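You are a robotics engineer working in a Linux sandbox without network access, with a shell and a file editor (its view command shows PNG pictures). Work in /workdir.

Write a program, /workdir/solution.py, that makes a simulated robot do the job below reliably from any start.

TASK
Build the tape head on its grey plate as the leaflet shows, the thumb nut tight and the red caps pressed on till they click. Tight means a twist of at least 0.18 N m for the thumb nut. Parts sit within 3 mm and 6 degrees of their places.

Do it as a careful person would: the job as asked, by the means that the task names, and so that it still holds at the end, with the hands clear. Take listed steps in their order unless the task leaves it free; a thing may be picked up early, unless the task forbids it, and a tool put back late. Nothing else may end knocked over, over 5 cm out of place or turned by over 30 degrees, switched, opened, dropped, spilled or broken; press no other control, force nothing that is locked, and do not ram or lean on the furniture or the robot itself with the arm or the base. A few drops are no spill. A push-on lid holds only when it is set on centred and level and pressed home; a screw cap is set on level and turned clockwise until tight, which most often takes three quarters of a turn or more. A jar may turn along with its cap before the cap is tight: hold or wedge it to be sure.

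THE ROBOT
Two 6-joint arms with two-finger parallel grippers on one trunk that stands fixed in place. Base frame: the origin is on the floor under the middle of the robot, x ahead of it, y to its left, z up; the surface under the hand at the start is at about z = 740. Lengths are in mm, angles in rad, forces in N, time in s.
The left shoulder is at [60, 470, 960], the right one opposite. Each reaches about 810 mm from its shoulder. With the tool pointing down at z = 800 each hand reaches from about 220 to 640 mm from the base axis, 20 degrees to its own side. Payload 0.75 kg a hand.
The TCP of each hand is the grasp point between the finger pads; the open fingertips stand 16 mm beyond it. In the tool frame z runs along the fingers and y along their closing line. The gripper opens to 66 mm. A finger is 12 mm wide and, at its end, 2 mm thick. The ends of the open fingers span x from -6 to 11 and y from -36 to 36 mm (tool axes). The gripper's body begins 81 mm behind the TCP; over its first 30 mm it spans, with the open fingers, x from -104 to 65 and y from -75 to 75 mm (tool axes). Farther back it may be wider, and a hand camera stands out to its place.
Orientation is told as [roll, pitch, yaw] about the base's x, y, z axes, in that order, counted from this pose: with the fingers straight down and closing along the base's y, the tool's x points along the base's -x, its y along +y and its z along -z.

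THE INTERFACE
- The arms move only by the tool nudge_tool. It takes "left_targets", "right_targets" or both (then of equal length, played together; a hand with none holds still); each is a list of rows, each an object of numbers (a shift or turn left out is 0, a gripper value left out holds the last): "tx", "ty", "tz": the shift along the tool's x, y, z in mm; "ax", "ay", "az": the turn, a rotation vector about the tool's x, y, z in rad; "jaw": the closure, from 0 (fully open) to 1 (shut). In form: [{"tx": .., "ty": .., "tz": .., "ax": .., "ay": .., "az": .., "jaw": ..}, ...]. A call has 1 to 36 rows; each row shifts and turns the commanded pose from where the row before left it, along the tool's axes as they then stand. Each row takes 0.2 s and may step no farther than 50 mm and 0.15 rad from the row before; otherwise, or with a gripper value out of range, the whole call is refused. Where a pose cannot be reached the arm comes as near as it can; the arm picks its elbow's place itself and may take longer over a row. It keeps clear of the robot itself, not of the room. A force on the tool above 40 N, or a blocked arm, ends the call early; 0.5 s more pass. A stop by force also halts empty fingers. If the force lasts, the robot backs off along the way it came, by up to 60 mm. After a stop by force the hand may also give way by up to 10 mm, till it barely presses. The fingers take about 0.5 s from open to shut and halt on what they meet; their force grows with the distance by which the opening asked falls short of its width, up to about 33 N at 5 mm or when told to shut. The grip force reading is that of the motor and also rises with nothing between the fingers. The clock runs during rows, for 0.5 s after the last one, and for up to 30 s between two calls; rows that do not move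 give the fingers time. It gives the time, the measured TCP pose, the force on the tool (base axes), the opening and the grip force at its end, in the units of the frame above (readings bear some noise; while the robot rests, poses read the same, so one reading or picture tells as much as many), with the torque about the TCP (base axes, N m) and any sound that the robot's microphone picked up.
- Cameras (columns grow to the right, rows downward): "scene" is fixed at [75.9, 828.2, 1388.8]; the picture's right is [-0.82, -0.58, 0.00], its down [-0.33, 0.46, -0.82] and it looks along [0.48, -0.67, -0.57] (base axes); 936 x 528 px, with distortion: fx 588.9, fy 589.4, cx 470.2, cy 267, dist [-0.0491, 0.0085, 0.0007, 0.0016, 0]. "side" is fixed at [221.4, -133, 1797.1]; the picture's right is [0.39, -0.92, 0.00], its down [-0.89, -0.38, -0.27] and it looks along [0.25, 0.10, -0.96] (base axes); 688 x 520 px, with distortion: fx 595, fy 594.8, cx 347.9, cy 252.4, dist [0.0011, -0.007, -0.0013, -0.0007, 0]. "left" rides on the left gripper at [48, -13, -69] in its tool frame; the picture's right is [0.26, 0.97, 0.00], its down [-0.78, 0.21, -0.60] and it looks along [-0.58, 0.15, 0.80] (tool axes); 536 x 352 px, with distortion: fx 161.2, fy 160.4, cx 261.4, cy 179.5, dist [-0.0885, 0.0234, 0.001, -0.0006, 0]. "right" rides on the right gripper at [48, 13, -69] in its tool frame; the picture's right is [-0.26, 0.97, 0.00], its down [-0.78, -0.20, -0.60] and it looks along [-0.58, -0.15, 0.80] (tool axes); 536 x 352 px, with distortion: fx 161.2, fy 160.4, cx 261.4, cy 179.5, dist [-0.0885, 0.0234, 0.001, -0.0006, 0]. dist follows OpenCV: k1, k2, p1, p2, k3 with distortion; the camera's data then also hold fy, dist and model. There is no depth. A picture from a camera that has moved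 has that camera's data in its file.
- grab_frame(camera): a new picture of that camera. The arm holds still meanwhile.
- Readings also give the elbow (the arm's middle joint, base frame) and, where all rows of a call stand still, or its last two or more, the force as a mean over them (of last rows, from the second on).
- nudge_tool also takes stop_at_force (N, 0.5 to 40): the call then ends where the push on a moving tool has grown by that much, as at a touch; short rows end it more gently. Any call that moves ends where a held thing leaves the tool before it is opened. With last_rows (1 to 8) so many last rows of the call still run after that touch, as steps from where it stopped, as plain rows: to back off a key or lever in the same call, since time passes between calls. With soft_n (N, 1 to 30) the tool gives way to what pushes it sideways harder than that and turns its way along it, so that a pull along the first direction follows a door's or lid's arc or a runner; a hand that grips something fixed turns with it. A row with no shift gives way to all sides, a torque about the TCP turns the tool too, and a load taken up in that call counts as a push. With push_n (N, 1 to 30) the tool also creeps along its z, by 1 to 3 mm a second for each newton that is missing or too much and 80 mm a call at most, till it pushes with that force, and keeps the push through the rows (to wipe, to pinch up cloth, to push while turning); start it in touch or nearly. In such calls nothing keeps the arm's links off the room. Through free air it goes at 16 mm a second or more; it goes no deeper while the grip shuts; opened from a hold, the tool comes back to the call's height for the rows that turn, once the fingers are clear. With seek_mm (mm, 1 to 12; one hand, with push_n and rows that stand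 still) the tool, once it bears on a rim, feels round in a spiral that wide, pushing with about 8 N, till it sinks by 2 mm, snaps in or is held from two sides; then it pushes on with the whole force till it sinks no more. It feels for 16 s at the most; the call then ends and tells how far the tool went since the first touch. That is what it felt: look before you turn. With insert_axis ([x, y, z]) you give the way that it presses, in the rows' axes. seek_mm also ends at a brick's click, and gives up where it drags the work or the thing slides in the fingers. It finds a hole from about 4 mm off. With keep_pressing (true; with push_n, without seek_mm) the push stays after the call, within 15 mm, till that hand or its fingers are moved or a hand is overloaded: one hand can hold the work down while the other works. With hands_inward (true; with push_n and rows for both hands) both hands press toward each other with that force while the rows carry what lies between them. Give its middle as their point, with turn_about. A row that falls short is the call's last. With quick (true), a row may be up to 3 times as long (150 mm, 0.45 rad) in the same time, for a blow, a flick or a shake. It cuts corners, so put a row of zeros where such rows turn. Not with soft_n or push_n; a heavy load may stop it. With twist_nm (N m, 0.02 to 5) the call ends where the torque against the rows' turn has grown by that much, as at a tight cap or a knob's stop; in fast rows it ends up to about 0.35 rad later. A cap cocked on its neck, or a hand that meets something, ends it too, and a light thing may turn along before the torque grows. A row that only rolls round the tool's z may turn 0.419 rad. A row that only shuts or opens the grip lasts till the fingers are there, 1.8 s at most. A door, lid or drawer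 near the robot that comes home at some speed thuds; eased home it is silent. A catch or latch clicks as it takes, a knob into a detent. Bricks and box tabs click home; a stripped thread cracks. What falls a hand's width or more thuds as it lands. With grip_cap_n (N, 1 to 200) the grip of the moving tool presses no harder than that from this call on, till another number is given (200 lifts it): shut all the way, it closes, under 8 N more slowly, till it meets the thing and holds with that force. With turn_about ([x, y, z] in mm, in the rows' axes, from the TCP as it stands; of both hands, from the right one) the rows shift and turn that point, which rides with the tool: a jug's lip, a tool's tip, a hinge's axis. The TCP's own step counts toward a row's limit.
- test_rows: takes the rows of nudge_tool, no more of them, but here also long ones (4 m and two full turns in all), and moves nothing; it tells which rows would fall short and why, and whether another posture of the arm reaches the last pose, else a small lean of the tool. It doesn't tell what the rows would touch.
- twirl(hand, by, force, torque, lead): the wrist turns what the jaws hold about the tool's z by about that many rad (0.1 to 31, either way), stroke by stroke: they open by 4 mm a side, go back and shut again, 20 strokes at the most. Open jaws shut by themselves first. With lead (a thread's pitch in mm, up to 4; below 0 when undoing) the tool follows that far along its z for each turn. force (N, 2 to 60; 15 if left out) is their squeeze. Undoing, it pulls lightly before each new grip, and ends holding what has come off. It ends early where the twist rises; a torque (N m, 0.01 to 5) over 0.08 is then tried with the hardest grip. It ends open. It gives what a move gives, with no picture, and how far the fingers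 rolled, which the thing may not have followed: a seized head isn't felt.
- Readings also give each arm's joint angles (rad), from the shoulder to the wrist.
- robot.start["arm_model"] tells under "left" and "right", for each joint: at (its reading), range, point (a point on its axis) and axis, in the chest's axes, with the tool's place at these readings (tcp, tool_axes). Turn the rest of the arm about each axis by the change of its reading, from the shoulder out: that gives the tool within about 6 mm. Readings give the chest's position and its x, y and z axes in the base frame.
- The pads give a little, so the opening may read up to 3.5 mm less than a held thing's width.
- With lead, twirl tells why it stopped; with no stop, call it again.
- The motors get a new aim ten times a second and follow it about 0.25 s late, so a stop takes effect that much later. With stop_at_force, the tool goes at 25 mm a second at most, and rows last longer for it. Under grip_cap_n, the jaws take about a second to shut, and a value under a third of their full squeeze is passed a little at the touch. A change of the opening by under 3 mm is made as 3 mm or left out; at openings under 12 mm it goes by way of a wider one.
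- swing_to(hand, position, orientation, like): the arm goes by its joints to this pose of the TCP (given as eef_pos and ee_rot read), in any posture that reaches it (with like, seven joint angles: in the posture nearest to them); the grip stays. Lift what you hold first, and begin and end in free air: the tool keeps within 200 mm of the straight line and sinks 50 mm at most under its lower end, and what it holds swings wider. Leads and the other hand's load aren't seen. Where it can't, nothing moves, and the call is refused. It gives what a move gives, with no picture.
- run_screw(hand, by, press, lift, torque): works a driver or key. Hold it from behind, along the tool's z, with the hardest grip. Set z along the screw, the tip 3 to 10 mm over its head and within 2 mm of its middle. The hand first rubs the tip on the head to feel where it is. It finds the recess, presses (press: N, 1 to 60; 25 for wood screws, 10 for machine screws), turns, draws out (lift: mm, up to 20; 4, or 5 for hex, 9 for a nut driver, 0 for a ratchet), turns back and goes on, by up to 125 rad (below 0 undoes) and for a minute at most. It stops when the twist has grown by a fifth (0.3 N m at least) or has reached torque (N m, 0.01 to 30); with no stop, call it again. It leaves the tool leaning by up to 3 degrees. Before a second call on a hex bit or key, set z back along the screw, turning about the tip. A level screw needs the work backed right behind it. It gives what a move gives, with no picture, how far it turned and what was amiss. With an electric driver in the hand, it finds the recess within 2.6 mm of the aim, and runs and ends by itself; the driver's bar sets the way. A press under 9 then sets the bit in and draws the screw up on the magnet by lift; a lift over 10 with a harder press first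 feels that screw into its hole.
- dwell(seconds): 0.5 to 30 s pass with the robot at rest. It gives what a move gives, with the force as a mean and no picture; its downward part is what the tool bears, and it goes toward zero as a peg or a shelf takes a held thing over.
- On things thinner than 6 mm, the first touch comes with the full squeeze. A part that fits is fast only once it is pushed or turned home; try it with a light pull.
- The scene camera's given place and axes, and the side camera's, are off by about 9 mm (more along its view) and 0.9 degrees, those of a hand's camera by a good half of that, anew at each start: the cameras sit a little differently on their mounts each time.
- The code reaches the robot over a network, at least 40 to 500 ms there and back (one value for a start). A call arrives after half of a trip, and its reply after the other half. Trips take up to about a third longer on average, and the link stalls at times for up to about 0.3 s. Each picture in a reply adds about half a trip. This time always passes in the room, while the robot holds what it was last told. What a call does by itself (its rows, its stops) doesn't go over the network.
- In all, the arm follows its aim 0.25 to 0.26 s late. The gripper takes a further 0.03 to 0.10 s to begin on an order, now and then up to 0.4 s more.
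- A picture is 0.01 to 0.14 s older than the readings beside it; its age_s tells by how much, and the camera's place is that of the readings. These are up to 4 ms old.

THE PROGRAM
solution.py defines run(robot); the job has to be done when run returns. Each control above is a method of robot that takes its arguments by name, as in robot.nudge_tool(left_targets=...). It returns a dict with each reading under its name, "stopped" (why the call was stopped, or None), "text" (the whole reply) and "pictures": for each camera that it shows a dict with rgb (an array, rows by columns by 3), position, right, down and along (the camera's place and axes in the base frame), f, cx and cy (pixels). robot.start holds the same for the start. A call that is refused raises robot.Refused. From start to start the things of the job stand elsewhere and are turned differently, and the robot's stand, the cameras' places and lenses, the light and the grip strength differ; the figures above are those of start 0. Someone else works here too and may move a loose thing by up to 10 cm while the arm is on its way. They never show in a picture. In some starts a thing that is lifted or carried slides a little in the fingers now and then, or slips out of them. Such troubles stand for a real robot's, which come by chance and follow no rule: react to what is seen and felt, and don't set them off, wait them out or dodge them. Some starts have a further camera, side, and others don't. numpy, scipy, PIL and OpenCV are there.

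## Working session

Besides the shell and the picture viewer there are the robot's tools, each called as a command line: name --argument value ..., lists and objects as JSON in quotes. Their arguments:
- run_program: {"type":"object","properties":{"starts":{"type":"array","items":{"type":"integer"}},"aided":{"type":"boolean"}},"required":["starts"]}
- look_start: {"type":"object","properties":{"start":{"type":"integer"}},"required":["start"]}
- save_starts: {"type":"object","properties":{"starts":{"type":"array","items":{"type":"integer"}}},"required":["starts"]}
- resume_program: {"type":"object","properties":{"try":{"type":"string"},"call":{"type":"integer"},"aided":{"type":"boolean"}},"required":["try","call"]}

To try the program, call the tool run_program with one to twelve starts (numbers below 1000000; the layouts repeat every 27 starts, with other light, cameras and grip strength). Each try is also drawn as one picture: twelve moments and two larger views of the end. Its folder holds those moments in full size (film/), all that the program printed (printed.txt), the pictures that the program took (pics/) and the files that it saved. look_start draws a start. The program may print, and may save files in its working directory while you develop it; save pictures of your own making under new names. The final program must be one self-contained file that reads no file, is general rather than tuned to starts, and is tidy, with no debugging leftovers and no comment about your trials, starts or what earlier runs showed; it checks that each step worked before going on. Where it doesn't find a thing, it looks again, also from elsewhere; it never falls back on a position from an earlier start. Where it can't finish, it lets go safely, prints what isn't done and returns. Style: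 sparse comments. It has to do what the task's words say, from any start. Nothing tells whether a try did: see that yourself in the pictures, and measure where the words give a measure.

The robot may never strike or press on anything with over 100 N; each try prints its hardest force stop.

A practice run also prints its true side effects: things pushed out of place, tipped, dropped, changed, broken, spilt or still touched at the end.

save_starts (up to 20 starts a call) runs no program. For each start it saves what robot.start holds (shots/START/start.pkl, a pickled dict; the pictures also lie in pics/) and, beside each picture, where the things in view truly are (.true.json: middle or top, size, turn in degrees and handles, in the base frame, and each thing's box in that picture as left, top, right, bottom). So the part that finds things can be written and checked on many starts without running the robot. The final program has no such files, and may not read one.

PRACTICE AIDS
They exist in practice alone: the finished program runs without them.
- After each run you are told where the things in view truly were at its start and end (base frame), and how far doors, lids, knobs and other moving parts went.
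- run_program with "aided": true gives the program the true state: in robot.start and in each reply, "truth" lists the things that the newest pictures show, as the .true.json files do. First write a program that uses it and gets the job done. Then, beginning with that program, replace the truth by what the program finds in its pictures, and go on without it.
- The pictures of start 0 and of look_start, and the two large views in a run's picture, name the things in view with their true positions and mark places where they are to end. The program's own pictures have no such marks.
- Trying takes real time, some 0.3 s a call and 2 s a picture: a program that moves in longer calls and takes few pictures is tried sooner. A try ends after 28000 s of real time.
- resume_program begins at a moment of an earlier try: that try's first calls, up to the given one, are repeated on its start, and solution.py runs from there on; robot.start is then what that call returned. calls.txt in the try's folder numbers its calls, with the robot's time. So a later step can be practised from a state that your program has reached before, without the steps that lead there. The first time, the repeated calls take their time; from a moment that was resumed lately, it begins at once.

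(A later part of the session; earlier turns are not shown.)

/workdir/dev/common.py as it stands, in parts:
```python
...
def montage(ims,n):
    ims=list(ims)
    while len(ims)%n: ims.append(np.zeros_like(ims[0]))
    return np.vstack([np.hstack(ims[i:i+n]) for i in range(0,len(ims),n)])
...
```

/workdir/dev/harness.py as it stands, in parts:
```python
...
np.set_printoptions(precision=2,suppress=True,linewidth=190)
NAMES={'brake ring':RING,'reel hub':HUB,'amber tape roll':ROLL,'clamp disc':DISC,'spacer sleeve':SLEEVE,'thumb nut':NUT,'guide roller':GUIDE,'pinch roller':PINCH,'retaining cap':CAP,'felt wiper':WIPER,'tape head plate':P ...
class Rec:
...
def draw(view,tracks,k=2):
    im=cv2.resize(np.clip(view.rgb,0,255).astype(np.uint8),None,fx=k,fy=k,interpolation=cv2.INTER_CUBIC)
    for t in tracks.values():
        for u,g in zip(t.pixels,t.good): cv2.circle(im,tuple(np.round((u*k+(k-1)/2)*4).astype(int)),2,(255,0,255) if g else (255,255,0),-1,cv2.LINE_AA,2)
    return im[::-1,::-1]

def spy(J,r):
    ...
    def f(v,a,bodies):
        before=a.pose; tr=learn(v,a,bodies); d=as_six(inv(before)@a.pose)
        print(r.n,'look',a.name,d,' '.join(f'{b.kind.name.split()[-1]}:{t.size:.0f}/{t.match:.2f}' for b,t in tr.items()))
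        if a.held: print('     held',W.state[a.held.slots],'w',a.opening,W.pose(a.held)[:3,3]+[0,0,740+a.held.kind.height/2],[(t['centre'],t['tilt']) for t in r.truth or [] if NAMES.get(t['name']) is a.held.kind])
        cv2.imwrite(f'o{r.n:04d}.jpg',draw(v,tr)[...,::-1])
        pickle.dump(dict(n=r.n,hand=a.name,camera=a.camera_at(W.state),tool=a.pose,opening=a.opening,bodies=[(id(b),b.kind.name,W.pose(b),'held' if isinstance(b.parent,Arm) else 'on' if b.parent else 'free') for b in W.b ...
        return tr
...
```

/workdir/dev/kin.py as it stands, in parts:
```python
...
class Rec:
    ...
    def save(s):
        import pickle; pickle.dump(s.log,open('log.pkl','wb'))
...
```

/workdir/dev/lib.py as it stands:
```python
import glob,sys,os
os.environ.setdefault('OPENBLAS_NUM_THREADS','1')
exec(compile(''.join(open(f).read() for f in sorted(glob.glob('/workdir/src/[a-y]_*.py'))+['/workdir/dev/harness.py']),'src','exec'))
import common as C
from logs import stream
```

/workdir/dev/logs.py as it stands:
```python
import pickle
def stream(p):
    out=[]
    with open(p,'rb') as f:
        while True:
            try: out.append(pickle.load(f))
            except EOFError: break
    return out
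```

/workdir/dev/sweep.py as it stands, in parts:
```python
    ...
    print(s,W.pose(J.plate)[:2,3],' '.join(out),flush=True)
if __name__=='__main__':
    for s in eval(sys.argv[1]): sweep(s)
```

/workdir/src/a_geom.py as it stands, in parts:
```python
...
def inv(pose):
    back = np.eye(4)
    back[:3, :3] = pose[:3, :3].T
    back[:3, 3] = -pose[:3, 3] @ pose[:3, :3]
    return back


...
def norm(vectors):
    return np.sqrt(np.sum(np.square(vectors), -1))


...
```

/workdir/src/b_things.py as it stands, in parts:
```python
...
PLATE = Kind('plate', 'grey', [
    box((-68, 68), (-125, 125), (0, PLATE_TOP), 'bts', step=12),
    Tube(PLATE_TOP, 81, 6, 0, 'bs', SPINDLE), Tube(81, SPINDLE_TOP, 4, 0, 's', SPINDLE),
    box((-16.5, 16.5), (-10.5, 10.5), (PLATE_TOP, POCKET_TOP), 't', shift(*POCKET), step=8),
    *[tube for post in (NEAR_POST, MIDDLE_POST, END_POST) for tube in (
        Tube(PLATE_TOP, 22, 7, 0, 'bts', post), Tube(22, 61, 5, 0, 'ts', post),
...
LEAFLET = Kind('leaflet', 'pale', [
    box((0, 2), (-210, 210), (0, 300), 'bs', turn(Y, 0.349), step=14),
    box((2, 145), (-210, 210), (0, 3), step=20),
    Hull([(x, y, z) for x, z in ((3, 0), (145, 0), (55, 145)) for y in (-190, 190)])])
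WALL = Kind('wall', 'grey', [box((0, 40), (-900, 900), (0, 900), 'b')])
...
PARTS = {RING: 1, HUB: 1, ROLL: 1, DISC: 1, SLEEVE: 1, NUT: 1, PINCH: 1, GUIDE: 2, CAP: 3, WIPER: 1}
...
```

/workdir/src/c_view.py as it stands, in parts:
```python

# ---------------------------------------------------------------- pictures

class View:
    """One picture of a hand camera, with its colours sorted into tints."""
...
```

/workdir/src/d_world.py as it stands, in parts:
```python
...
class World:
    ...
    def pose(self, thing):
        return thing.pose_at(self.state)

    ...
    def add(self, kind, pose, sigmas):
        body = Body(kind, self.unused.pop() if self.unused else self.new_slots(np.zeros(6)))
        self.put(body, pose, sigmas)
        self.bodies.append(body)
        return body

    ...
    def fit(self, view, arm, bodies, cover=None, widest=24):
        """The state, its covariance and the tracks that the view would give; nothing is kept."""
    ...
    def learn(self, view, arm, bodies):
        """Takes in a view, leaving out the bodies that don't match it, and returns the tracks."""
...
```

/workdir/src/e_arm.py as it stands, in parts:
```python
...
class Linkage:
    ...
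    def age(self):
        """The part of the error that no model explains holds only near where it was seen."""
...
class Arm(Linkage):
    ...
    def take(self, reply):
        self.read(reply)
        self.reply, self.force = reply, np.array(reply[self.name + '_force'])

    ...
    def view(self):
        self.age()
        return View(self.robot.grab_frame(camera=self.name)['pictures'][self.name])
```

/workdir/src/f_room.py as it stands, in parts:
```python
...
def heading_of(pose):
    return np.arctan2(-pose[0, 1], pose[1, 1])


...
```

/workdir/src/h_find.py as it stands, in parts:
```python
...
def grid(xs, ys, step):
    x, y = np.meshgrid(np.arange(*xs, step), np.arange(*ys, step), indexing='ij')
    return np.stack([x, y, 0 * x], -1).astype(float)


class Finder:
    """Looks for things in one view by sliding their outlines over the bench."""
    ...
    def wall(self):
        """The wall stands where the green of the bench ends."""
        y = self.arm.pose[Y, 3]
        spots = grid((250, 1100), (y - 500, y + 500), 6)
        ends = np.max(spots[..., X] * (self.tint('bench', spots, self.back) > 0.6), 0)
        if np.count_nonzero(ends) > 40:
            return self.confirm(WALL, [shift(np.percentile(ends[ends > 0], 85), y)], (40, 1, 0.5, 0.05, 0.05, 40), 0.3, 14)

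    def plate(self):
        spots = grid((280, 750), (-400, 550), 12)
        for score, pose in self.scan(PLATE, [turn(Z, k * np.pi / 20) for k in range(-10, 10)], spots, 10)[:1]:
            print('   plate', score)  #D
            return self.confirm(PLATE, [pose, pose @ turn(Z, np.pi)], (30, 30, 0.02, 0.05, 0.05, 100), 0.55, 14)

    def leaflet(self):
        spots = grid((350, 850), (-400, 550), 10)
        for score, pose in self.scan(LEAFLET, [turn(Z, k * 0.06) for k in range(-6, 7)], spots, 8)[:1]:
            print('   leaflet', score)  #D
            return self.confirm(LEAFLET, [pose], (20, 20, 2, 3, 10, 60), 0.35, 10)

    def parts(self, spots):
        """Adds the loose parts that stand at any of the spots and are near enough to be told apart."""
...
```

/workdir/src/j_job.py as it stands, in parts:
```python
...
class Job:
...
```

```bash
cd /workdir/dev; cat > t19.py <<'E'
from lib import *
import io,contextlib
class Still:
    def __init__(s,start): s.start=start
def replay(s,verbose=False):
    L=stream(f'/workdir/runs/014_start{s}/log.pkl'); J=Job(Still(L[0][2])); W=J.world; T={}
    for n,k,r in L:
        for t in r.get('truth') or []: T[t['name'],tuple(np.round(np.array(t['centre'])/9))]=t
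    T=[t for t in T.values() if t['name'] in NAMES]
    for a in J.arms: W.learn(View(L[0][2]['pictures'][a.name]),a,[a.jaws])
    ims=[]; hist=[]; tt=time.time()
    for n,k,r in L[1:]:
        if n!='grab_frame':
            for a in J.arms: a.take(r)
            continue
        a=J.arms[k['camera']=='right']; a.age(); v=View(r['pictures'][a.name]); F=Finder(W,a,v)
        tr=W.learn(v,a,W.bodies)
        if verbose: print('look',a.name,' '.join(f'{b.kind.name.split()[-1]}:{t.size:.0f}/{t.match:.2f}' for b,t in tr.items()))
        have=lambda kind:[b for b in W.bodies if b.kind is kind]
        if not have(PLATE): J.plate=F.plate()
        if not have(LEAFLET): F.leaflet()
        if not have(WALL): F.wall()
        if J.plate and have(WALL):
            c=W.pose(J.plate)[:3,3]
            F.parts(grid((200,W.pose(have(WALL)[0])[0,3]),(c[1]-560,c[1]+560),3).reshape(-1,3))
        hist.append(len(W.bodies))
        if verbose: ims.append(draw(v,W.fit(v,a,W.bodies)[2],1.5))
    if verbose: C.save('a',C.montage(ims,2))
    return J,T,hist,time.time()-tt
def judge(s,verbose=False):
    with contextlib.redirect_stdout(sys.stdout if verbose else io.StringIO()): J,T,hist,tt=replay(s,verbose)
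    W=J.world; out=[]
    if not J.plate: print(s,'NO PLATE'); return
    P=W.pose(J.plate); used=set(); errs=[]
    tp=[t for t in T if t['name']=='tape head plate']
    off=np.r_[P[:2,3]-tp[0]['centre'][:2]] if tp else np.zeros(2)
    for t in T:
        c=[(norm(W.pose(b)[:2,3]-t['centre'][:2]-off),i) for i,b in enumerate(W.bodies) if b.kind is NAMES[t['name']]]
        if c and min(c)[0]<20: used.add(min(c)[1]); errs.append(min(c)[0])
        else: out.append(f"MISS {t['name']}{t['centre'][:2]}")
    for i,b in enumerate(W.bodies):
        if b.kind in PARTS and i not in used: out.append(f'FALSE {b.kind.name}{W.pose(b)[:2,3]}')
    f=lambda k:[(inv(P)@W.pose(b))[:3,3].round().tolist()+[round(heading_of(W.pose(b)),2)] for b in W.bodies if b.kind is k]
    print(s,'%.0fs'%tt,hist,'off',off,'yaw %.2f'%heading_of(P),'err %.1f'%max(errs),'L',f(LEAFLET),'W',f(WALL),' '.join(out),flush=True)
if __name__=='__main__':
    for s in eval(sys.argv[1]): judge(s,len(sys.argv)>2)
E
python3 t19.py '[1]' v | sed 's/np.float64//g'
```

```text
look left 
   plate 0.6796131
   try plate [448.  68.   0.] 141 0.85
   try plate [448.  68.   0.] 138 0.76
   leaflet 0.648254
   try leaflet [530.  80.   0.] 51 0.94
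   try wall [646.   135.08   0.  ] 3 0.00
look left plate:137/0.76 leaflet:49/0.85
   try wall [556.   157.27   0.  ] 4 0.12
look left plate:42/0.64 leaflet:49/0.79
   try wall [670.   381.41   0.  ] 7 0.68
look left plate:24/0.35 leaflet:27/0.95
   try wall [676.   431.02   0.  ] 9 0.58
   score 0.78   try brake ring [419.   447.29   0.  ] 80 0.96
look right plate:153/0.87 leaflet:38/0.98 wall:4/0.72 ring:30/0.85
   score 0.99   try guide roller [ 299.   -173.46    0.  ] 53 0.97
   score 0.99   try guide roller [ 380.   -296.46    0.  ] 54 0.90
   score 0.72   try reel hub [332.   327.54   0.  ] 73 0.79
   score 0.91   try spacer sleeve [ 413.   -251.46    0.  ] 12 1.00
   score 0.90   try red cap [ 398.   -197.46    0.  ] 24 0.82
   score 0.79   try felt wiper [ 407.   -134.46    0.  ] 47 0.71
   score 0.70   try spacer sleeve [242.   279.54   0.  ] 12 0.27
   score 0.63   try spacer sleeve [242.   210.54   0.  ] 17 0.17
   score 0.48   try guide roller [242.   231.54   0.  ] 48 0.10
   score 0.42   try guide roller [242.   198.54   0.  ] 39 0.14
look right plate:151/0.78 leaflet:51/0.82 roller:58/0.91 roller:55/0.81 hub:27/1.00 sleeve:11/0.93 cap:24/0.80 wiper:29/0.52
   score 0.73   try spacer sleeve [242.   201.49   0.  ] 13 0.21
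   score 0.74   try red cap [ 497.   -116.51    0.  ] 17 0.88
   score 0.48   try spacer sleeve [242.    72.49   0.  ] 27 0.26
   score 0.46   try spacer sleeve [245.    39.49   0.  ] 30 0.07
   score 0.43   try felt wiper [ 242.   -122.51    0.  ] 70 0.02
   score 0.41   try pinch roller [236.     3.49   0.  ] 78 0.01
look right plate:44/0.71 leaflet:53/0.85 wall:5/0.79 roller:53/0.88 roller:37/1.00 sleeve:11/0.96 cap:23/0.71 wiper:4/0.42 cap:17/0.75
   score 0.62   try spacer sleeve [ 401.   -448.99    0.  ] 12 0.65
   score 0.60   try spacer sleeve [ 560.   -157.99    0.  ] 6 0.26
   score 0.50   try felt wiper [ 248.   -319.99    0.  ] 62 0.00
   score 0.48   try felt wiper [ 251.   -334.99    0.  ] 101 0.08
   score 0.48   try felt wiper [ 248.   -298.99    0.  ] 64 0.00
   score 0.49   try spacer sleeve [254.   -28.99   0.  ] 15 0.16
look right plate:98/0.60 leaflet:50/0.64 wall:6/0.75 sleeve:30/0.72 wiper:46/0.68 cap:30/0.88
   score 0.75   try red cap [ 551. -161.    0.] 14 0.83
1 6s [2, 2, 2, 4, 10, 11, 12, 13] off [-1.39 -0.01] yaw 0.01 err 2.9 L [[100.0, -0.0, 2.0, (0.01)]] W [[248.0, 352.0, -0.0, (0.0)]] MISS amber tape roll[585.0, 400.0] MISS clamp disc[545.0, -284.0] MISS pinch roller[641.0, -206.0] MISS thumb nut[634.0, -291.0] FALSE spacer sleeve[ 396.9  -446.78]
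```

View /workdir/v/a.png

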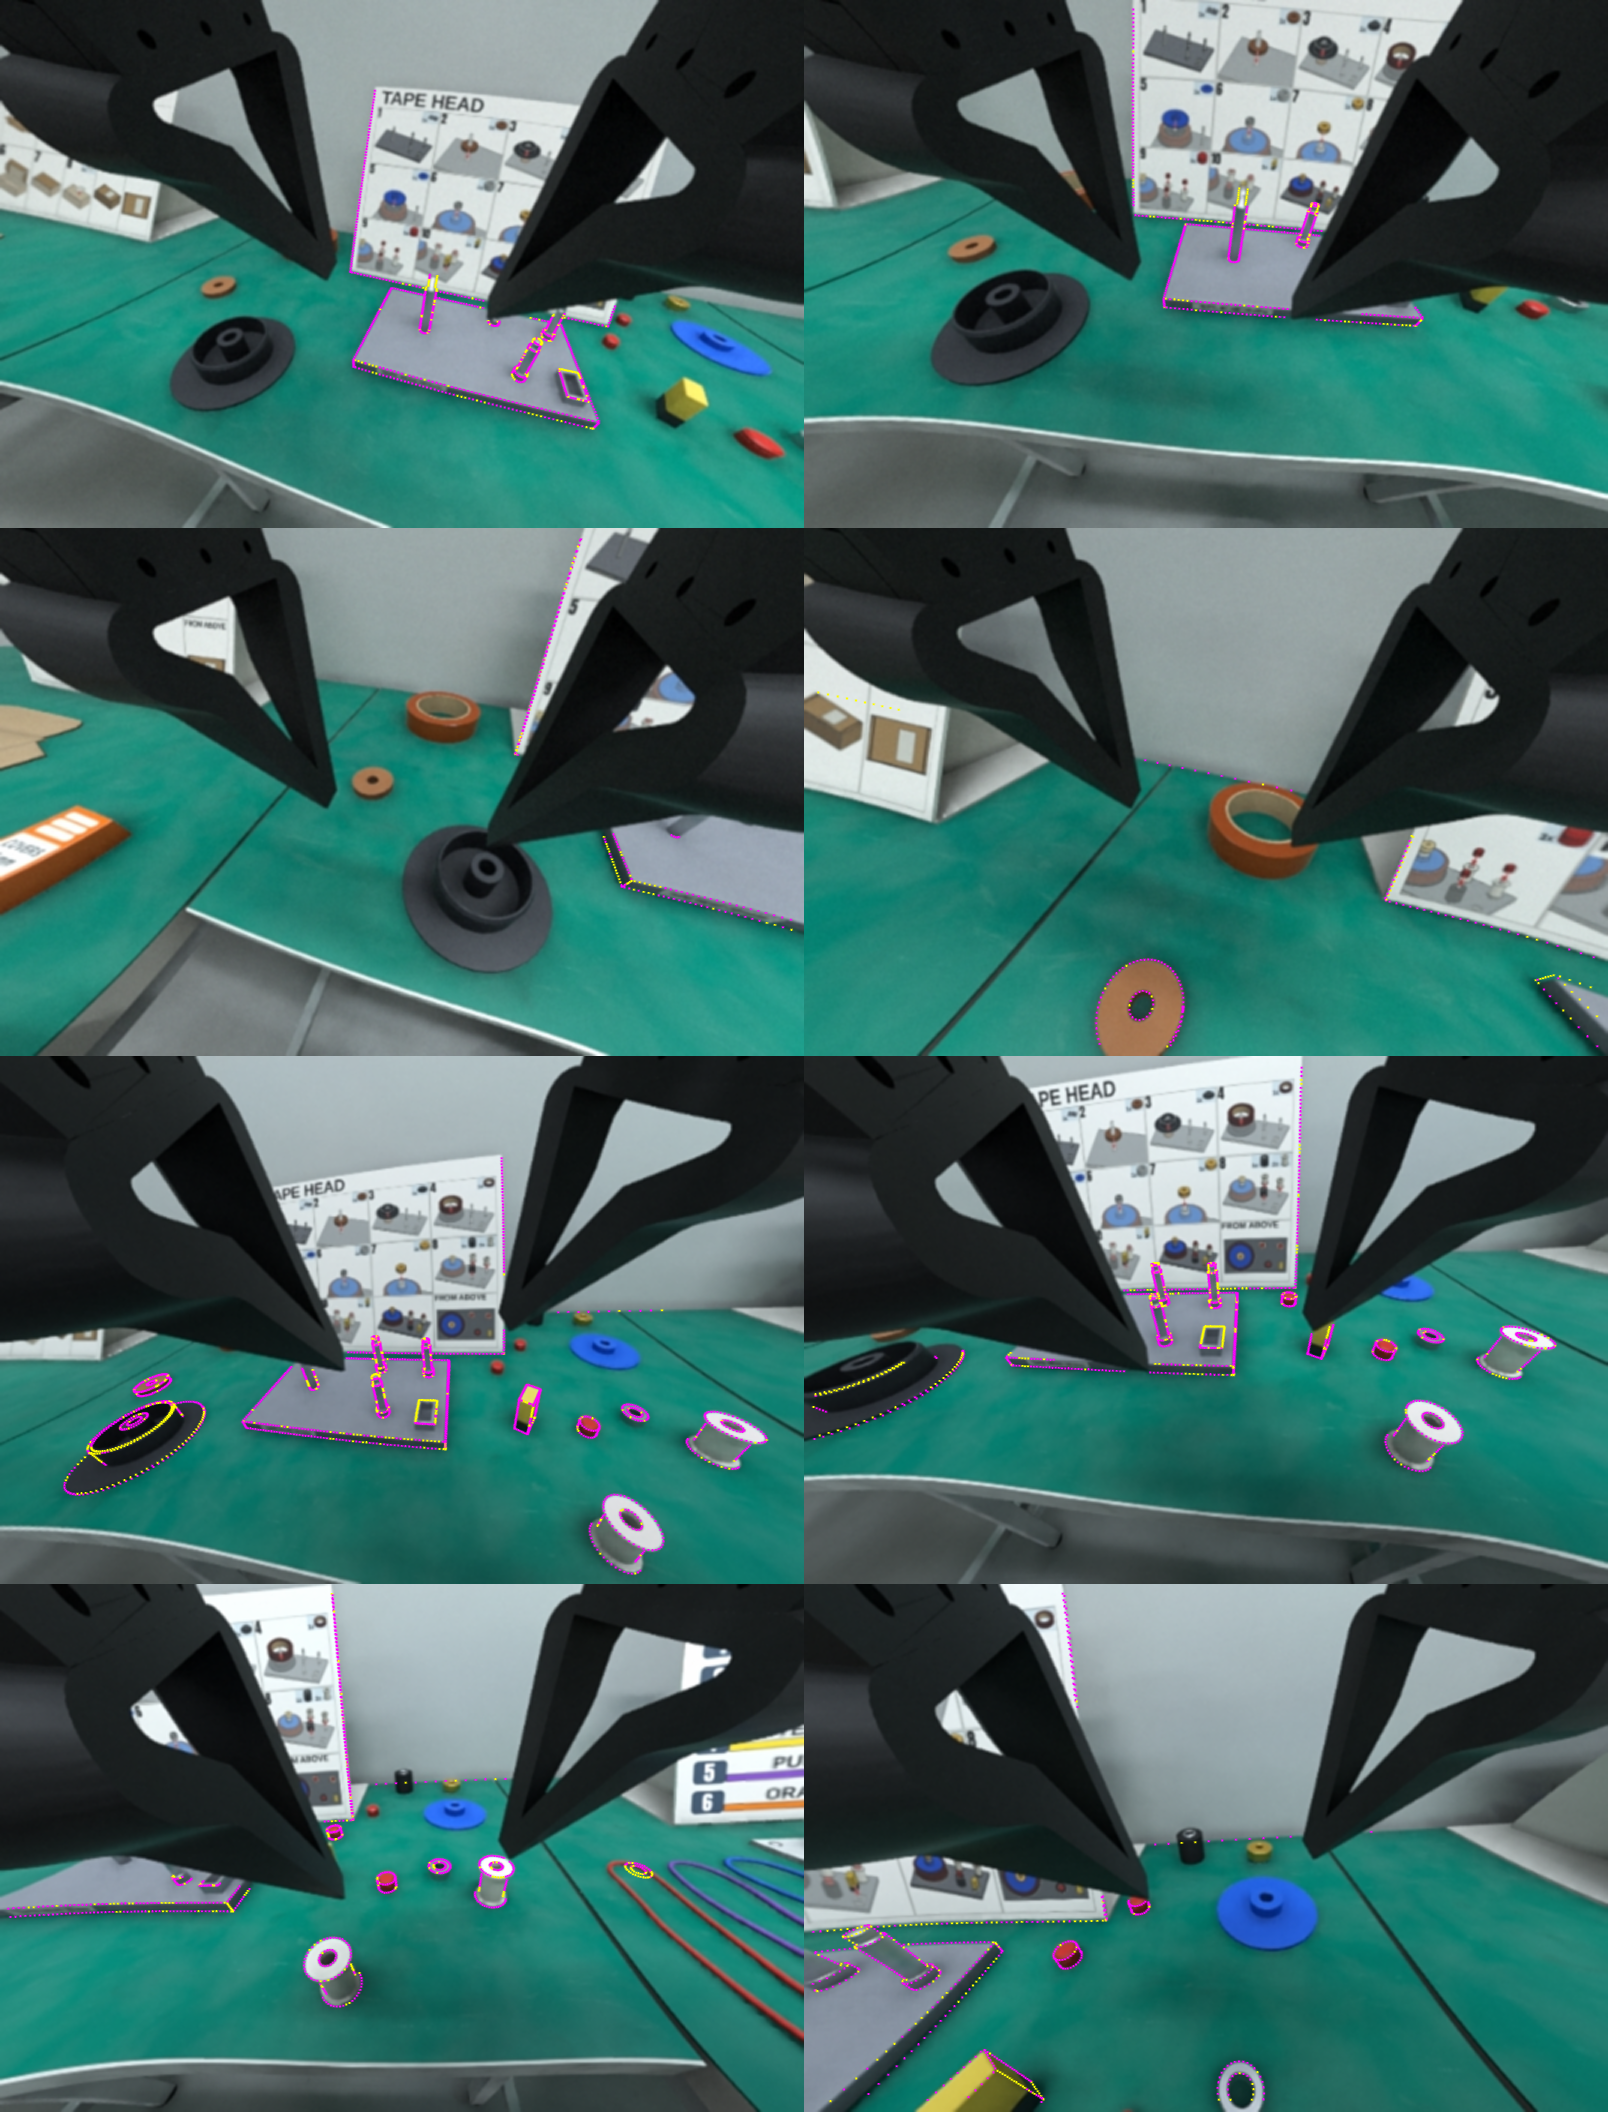

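```bash
cd /workdir; ls; wc -l src/*.py dev/*.py; cat src/a_geom.py src/b_things.py
```

```text
__pycache__
dev
pics
runs
shots
solution.py
src
start0
v
   166 src/a_geom.py
    82 src/b_things.py
   127 src/c_view.py
   106 src/d_world.py
   208 src/e_arm.py
    68 src/f_room.py
    53 src/g_plan.py
   117 src/h_find.py
   238 src/j_job.py
    97 dev/ba.py
    42 dev/common.py
    71 dev/eng.py
    16 dev/expA.py
    36 dev/expB.py
    23 dev/expC.py
    56 dev/expD.py
    17 dev/expE.py
    22 dev/expN.py
    14 dev/expN2.py
    10 dev/expN3.py
    10 dev/expS.py
    18 dev/fing.py
    51 dev/fing2.py
    58 dev/harness.py
    43 dev/kin.py
     5 dev/lib.py
     8 dev/logs.py
     4 dev/mo.py
    27 dev/rep9.py
    49 dev/sweep.py
     9 dev/t1.py
    23 dev/t10.py
     8 dev/t11.py
    23 dev/t12.py
    15 dev/t13.py
    21 dev/t14.py
    12 dev/t15.py
    10 dev/t16.py
    12 dev/t17.py
    19 dev/t18.py
    46 dev/t19.py
    12 dev/t2.py
    35 dev/t3.py
    44 dev/t4.py
    30 dev/t5.py
    11 dev/t6.py
     5 dev/t7.py
    18 dev/t8.py
    19 dev/t9.py
  2214 total
"""Builds the tape head with two soft arms, guided by their hand cameras.

Lengths are in mm, and heights count from the bench top. Poses are 4 x 4 matrices; small
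changes of a pose are six numbers, a shift in mm and a rotation vector in mrad.
"""
import functools
import itertools

import cv2
import numpy as np
from scipy.spatial import ConvexHull
from scipy.spatial.transform import Rotation

BENCH = 740.0
X, Y, Z = range(3)


# ---------------------------------------------------------------- geometry

def shift(x=0.0, y=0.0, z=0.0):
    pose = np.eye(4)
    pose[:3, 3] = x, y, z
    return pose


def turn(axis, angle):
    pose, i, j = np.eye(4), (axis + 1) % 3, (axis + 2) % 3
    pose[i, i] = pose[j, j] = np.cos(angle)
    pose[j, i] = np.sin(angle)
    pose[i, j] = -pose[j, i]
    return pose


def change(six):
    pose = shift(*six[:3])
    pose[:3, :3] = cv2.Rodrigues(np.asarray(six[3:], float) / 1000)[0]
    return pose


def as_six(pose):
    return np.r_[pose[:3, 3], Rotation.from_matrix(pose[:3, :3]).as_rotvec() * 1000]


def inv(pose):
    back = np.eye(4)
    back[:3, :3] = pose[:3, :3].T
    back[:3, 3] = -pose[:3, 3] @ pose[:3, :3]
    return back


def carry(pose, points):
    return points @ pose[:3, :3].T + pose[:3, 3]


def norm(vectors):
    return np.sqrt(np.sum(np.square(vectors), -1))


def wrap(angle, period=2 * np.pi):
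    return (angle + period / 2) % period - period / 2


def circle(count):
    angle = np.arange(count) * 2 * np.pi / count
    return np.stack([np.cos(angle), np.sin(angle), 0 * angle], 1)


def line(a, b, step=2.5):
    a, b = np.asarray(a, float), np.asarray(b, float)
    count = max(2, int(norm(b - a) / step))
    return a + (np.arange(count)[:, None] + 0.5) / count * (b - a)


def slopes(pose_at, state, slots, frame):
    """How a pose changes, in the axes of frame, with the given slots of the state."""
    before, after = inv(frame), inv(pose_at(state)) @ frame
    out = np.zeros((6, len(state)))
    for slot in slots:
        moved = state.copy()
        moved[slot] += 1e-4
        d = (before @ pose_at(moved) @ after - np.eye(4)) * 1e4
        out[:, slot] = d[0, 3], d[1, 3], d[2, 3], d[2, 1] * 1e3, d[0, 2] * 1e3, d[1, 0] * 1e3
    return out


class Tube:
    """An upright cylinder. Its crisp edges: b(ottom), t(op), s(ides), h(ole)."""

    def __init__(self, low, high, radius, bore=0.0, edges='btsh', at=(0.0, 0.0)):
        self.low, self.high, self.radius, self.bore = low, high, radius, bore
        self.edges, self.at = edges, np.array([*at, 0.0])
        around = circle(int(8 + radius * 0.7))
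        levels = np.linspace(low, high, 2 + int((high - low) / 9))
        self.skin = np.vstack([self.at + around * radius + (0, 0, z) for z in levels])

    def outline(self, eye):
        """Yields edge points with their tangents and outward directions."""
        for edge, radius, z, out, up in (('b', self.radius, self.low, 1, -1),
                                         ('t', self.radius, self.high, 1, 1),
                                         ('h', self.bore, self.high, -1, 1)):
            if edge in self.edges and radius:
                around = circle(int(np.clip(radius * 3, 20, 90)))
                yield (self.at + around * radius + (0, 0, z), np.cross((0, 0, 1), around),
                       around * out + (0, 0, up))
        away = (eye - self.at)[:2]
        if 's' in self.edges and norm(away) > self.radius:
            for side in (1, -1):
                angle = np.arctan2(away[1], away[0]) + side * np.arccos(self.radius / norm(away))
                out = np.array([np.cos(angle), np.sin(angle), 0])
                foot = self.at + out * self.radius
                yield line(foot + (0, 0, self.low), foot + (0, 0, self.high), 2), (0, 0, 1), out

    def hides(self, points, eye, grow):
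        ray = eye - points + 1e-9
        a = (self.low - grow - points[:, Z]) / ray[:, Z]
        b = (self.high + grow - points[:, Z]) / ray[:, Z]
        enter, leave = np.maximum(np.minimum(a, b), 0), np.minimum(np.maximum(a, b), 1)
        start, ray = (points - self.at)[:, :2], ray[:, :2]
        nearest = np.clip(-np.sum(start * ray, 1) / np.sum(ray * ray, 1), enter, leave)
        least, first, last = (norm(start + t[:, None] * ray) for t in (nearest, enter, leave))
        return (leave > enter) & (least < self.radius + grow) & (np.maximum(first, last) > self.bore - grow)

    def gap(self, points):
        reach = norm((points - self.at)[:, :2])
        inward = self.bore - reach if self.bore else -np.inf
        return np.maximum(np.maximum(reach - self.radius, inward),
                          np.maximum(self.low - points[:, Z], points[:, Z] - self.high))


class Hull:
    """A convex solid, with crisp edges given as (from, to, outward direction)."""

    def __init__(self, corners, edges=()):
        self.skin, self.edges = np.array(corners, float), edges
        self.planes = np.unique(ConvexHull(self.skin).equations.round(4), axis=0)

    def outline(self, eye):
        for a, b, out in self.edges:
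            along = np.subtract(b, a)
            yield line(a, b, 1.5 + norm(along) / 100), along / norm(along), out

    def hides(self, points, eye, grow):
        height = points @ self.planes[:, :3].T + self.planes[:, 3] - grow
        rate = (eye - points) @ self.planes[:, :3].T + 1e-9
        enter = np.where(rate < 0, -height / rate, 0).max(1)
        leave = np.where(rate > 0, -height / rate, 1).min(1)
        return np.minimum(leave, 1) > np.maximum(enter, 0)

    def gap(self, points):
        return (points @ self.planes[:, :3].T + self.planes[:, 3]).max(1)


def box(xs, ys, zs, edges='', pose=np.eye(4), step=None):
    spans, crisp = np.array([xs, ys, zs], float), []
    for axis, ends in itertools.product(range(3), itertools.product((0, 1), repeat=2)):
        if ('s' if axis == Z else 'bt'[ends[1]]) in edges:
            others, pair, out = [k for k in range(3) if k != axis], np.zeros((2, 3)), np.zeros(3)
            pair[:, axis], pair[:, others] = spans[axis], spans[others, ends]
            out[others] = 2 * np.array(ends) - 1
            crisp.append((*carry(pose, pair), pose[:3, :3] @ out))
    solid = Hull(carry(pose, np.array(list(itertools.product(*spans)))), crisp)
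    if step:
        grid = [np.linspace(a, b, 2 + int((b - a) / step)) for a, b in spans]
        solid.skin = carry(pose, np.array(list(itertools.product(*grid))))
    return solid


# ---------------------------------------------------------------- the things of the job

class Kind:
    """A shape with its colour and, for a part, where the finger pads take it."""

    def __init__(self, name, tint, solids, width=0.0, grip_height=0.0, depth=6.0, aside=0.0, play=10.0):
        self.name, self.tint, self.solids = name, tint, solids
        self.width, self.grip_height, self.depth, self.aside, self.play = width, grip_height, depth, aside, play
        self.skin = np.vstack([solid.skin for solid in solids])
        self.height, self.radius = self.skin[:, Z].max(), norm(self.skin[:, :2]).max()
        first = solids[0]
        self.mark = first.skin.mean(0) * (1, 1, 0.3) if isinstance(first, Hull) else np.array([0, 0.78 * first.radius, first.high])


SPINDLE, POCKET = (0.0, 60.0), (-40.0, -104.0)
NEAR_POST, MIDDLE_POST, END_POST = (-36.0, -52.0), (42.0, -28.0), (36.0, -98.0)
MAT, PLATE_TOP, SPINDLE_TOP, POST_TOP, POCKET_TOP = 1.2, 13.7, 98.5, 70.0, 25.3

PLATE = Kind('plate', 'grey', [
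    box((-68, 68), (-125, 125), (0, PLATE_TOP), 'bts', step=12),
    Tube(PLATE_TOP, 81, 6, 0, 'bs', SPINDLE), Tube(81, SPINDLE_TOP, 4, 0, 's', SPINDLE),
    box((-16.5, 16.5), (-10.5, 10.5), (PLATE_TOP, POCKET_TOP), 't', shift(*POCKET), step=8),
    *[tube for post in (NEAR_POST, MIDDLE_POST, END_POST) for tube in (
        Tube(PLATE_TOP, 22, 7, 0, 'bts', post), Tube(22, 61, 5, 0, 'ts', post),
        Tube(61, POST_TOP, 4, 0, 'ts', post))]])
LEAFLET = Kind('leaflet', 'pale', [
    box((0, 2), (-210, 210), (0, 300), 'bs', turn(Y, 0.349), step=14),
    box((2, 145), (-210, 210), (0, 3), step=20),
    Hull([(x, y, z) for x, z in ((3, 0), (145, 0), (55, 145)) for y in (-190, 190)])])
WALL = Kind('wall', 'grey', [box((0, 40), (-900, 900), (0, 900), 'b')])
RING = Kind('brake ring', 'brown', [Tube(0, 10.2, 22, 6.15)], 44, 7, 4.5)
HUB = Kind('reel hub', 'dark', [Tube(0, 3.4, 60, 0, 'bt'), Tube(3.4, 29, 36.5, 34.2, 'tsh'),
                                Tube(3.4, 33.7, 11.8, 6.15, 'th')], 23.6, 26, 8, play=6)
ROLL = Kind('tape roll', 'brown', [Tube(0, 30.3, 54.9, 37.3)], 17.6, 25, 5, aside=46.1, play=7)
DISC = Kind('clamp disc', 'blue', [Tube(0, 3.4, 45.8, 0, 'bt'), Tube(3.4, 15.3, 14.5, 6.1, 'bth')], 29, 11, 5)
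SLEEVE = Kind('spacer sleeve', 'pale', [Tube(0, 11.8, 11.1, 6.2, 'th')], 22, 7.5, 5)
NUT = Kind('thumb nut', 'yellow', [Tube(0, 17, 15.2, 4.2, 'th')], 30, 12, 6)
GUIDE = Kind('guide roller', 'pale', [Tube(0, 4, 14.2, 0, 'b'), Tube(4, 35, 11, 0, 's'),
                                      Tube(35, 38, 14.2, 5.25, 'th')], 28, 26, 6)
PINCH = Kind('pinch roller', 'dark', [Tube(0, 36.9, 15.8, 5.25)], 32, 25, 8)
CAP = Kind('red cap', 'red', [Tube(0, 12.4, 8.9, 0, 'bts')], 18, 8, 5)
WIPER = Kind('felt wiper', 'felt', [box((-7, 7), (-12.8, 12.8), (0, 45.6), 'bts', step=7)], 26, 34, 8)
PARTS = {RING: 1, HUB: 1, ROLL: 1, DISC: 1, SLEEVE: 1, NUT: 1, PINCH: 1, GUIDE: 2, CAP: 3, WIPER: 1}


class Site:
    """A part's place on the plate: the heights of its foot when home and where it first meets its pin."""

    def __init__(self, kind, at, seat, entry):
        self.kind, self.at, self.seat, self.entry, self.part = kind, at, seat, entry, None


def leaflet_steps():
    posts = NEAR_POST, MIDDLE_POST, END_POST
    return [Site(RING, SPINDLE, 14, SPINDLE_TOP), Site(HUB, SPINDLE, 24, SPINDLE_TOP), Site(ROLL, SPINDLE, 27, 53),
            Site(DISC, SPINDLE, 58, SPINDLE_TOP), Site(SLEEVE, SPINDLE, 74, SPINDLE_TOP),
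            Site(NUT, SPINDLE, 86, SPINDLE_TOP),
            *[Site(kind, post, 22, POST_TOP) for kind, post in zip((PINCH, GUIDE, GUIDE), posts)],
            *[Site(CAP, post, 62, POST_TOP) for post in posts], Site(WIPER, POCKET, 14, POCKET_TOP)]


@functools.lru_cache(maxsize=64)
def fingers(opening):
    """Two wedges and their thumb loops, in the tool frame."""
    wedges, loops = [], []
    for side in (1, -1):
        def point(x, out, back):
            return x, side * (opening / 2 + out), 16 - back
        far = [point(-1.79 - 0.356 * back, 0.08 + 0.098 * back, back) for back in (2, 58)]
        near = [point(7.96 + 0.203 * back, 2.23 + 0.429 * back, back) for back in (2, 44)]
        tip = [point(x, 0, 0) for x in (1, 6.6)]
        wedges.append(Hull([point(x, out, back) for back in (0, 62) for x in (-1.8 - 0.356 * back, 8 + 0.203 * back)
                            for out in (0.08 + 0.098 * back, 2.23 + 0.46 * back)],
                           [(*far, (-1, -side, 0)), (*near, (1, side, 0)), (*tip, (0, -side, 1))]))
        loops.append(Hull([point(x, out, back) for out in (7, 36)
                           for x, back in ((14, 46), (22, 51), (26, 62), (22, 90), (-24, 90), (-24, 62))]))
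    return wedges, loops


HAND = [box((-28, 24), (-72, 72), (-112, -74)), box((22, 65), (-26, 26), (-95, -58)), box((-40, 40), (-42, 42), (-240, -110)),
        Hull([(x, y, z) for x, z in ((-25, -100), (-104, -94), (-118, -122), (-80, -143), (-25, -130)) for y in (-23, 23)])]
```

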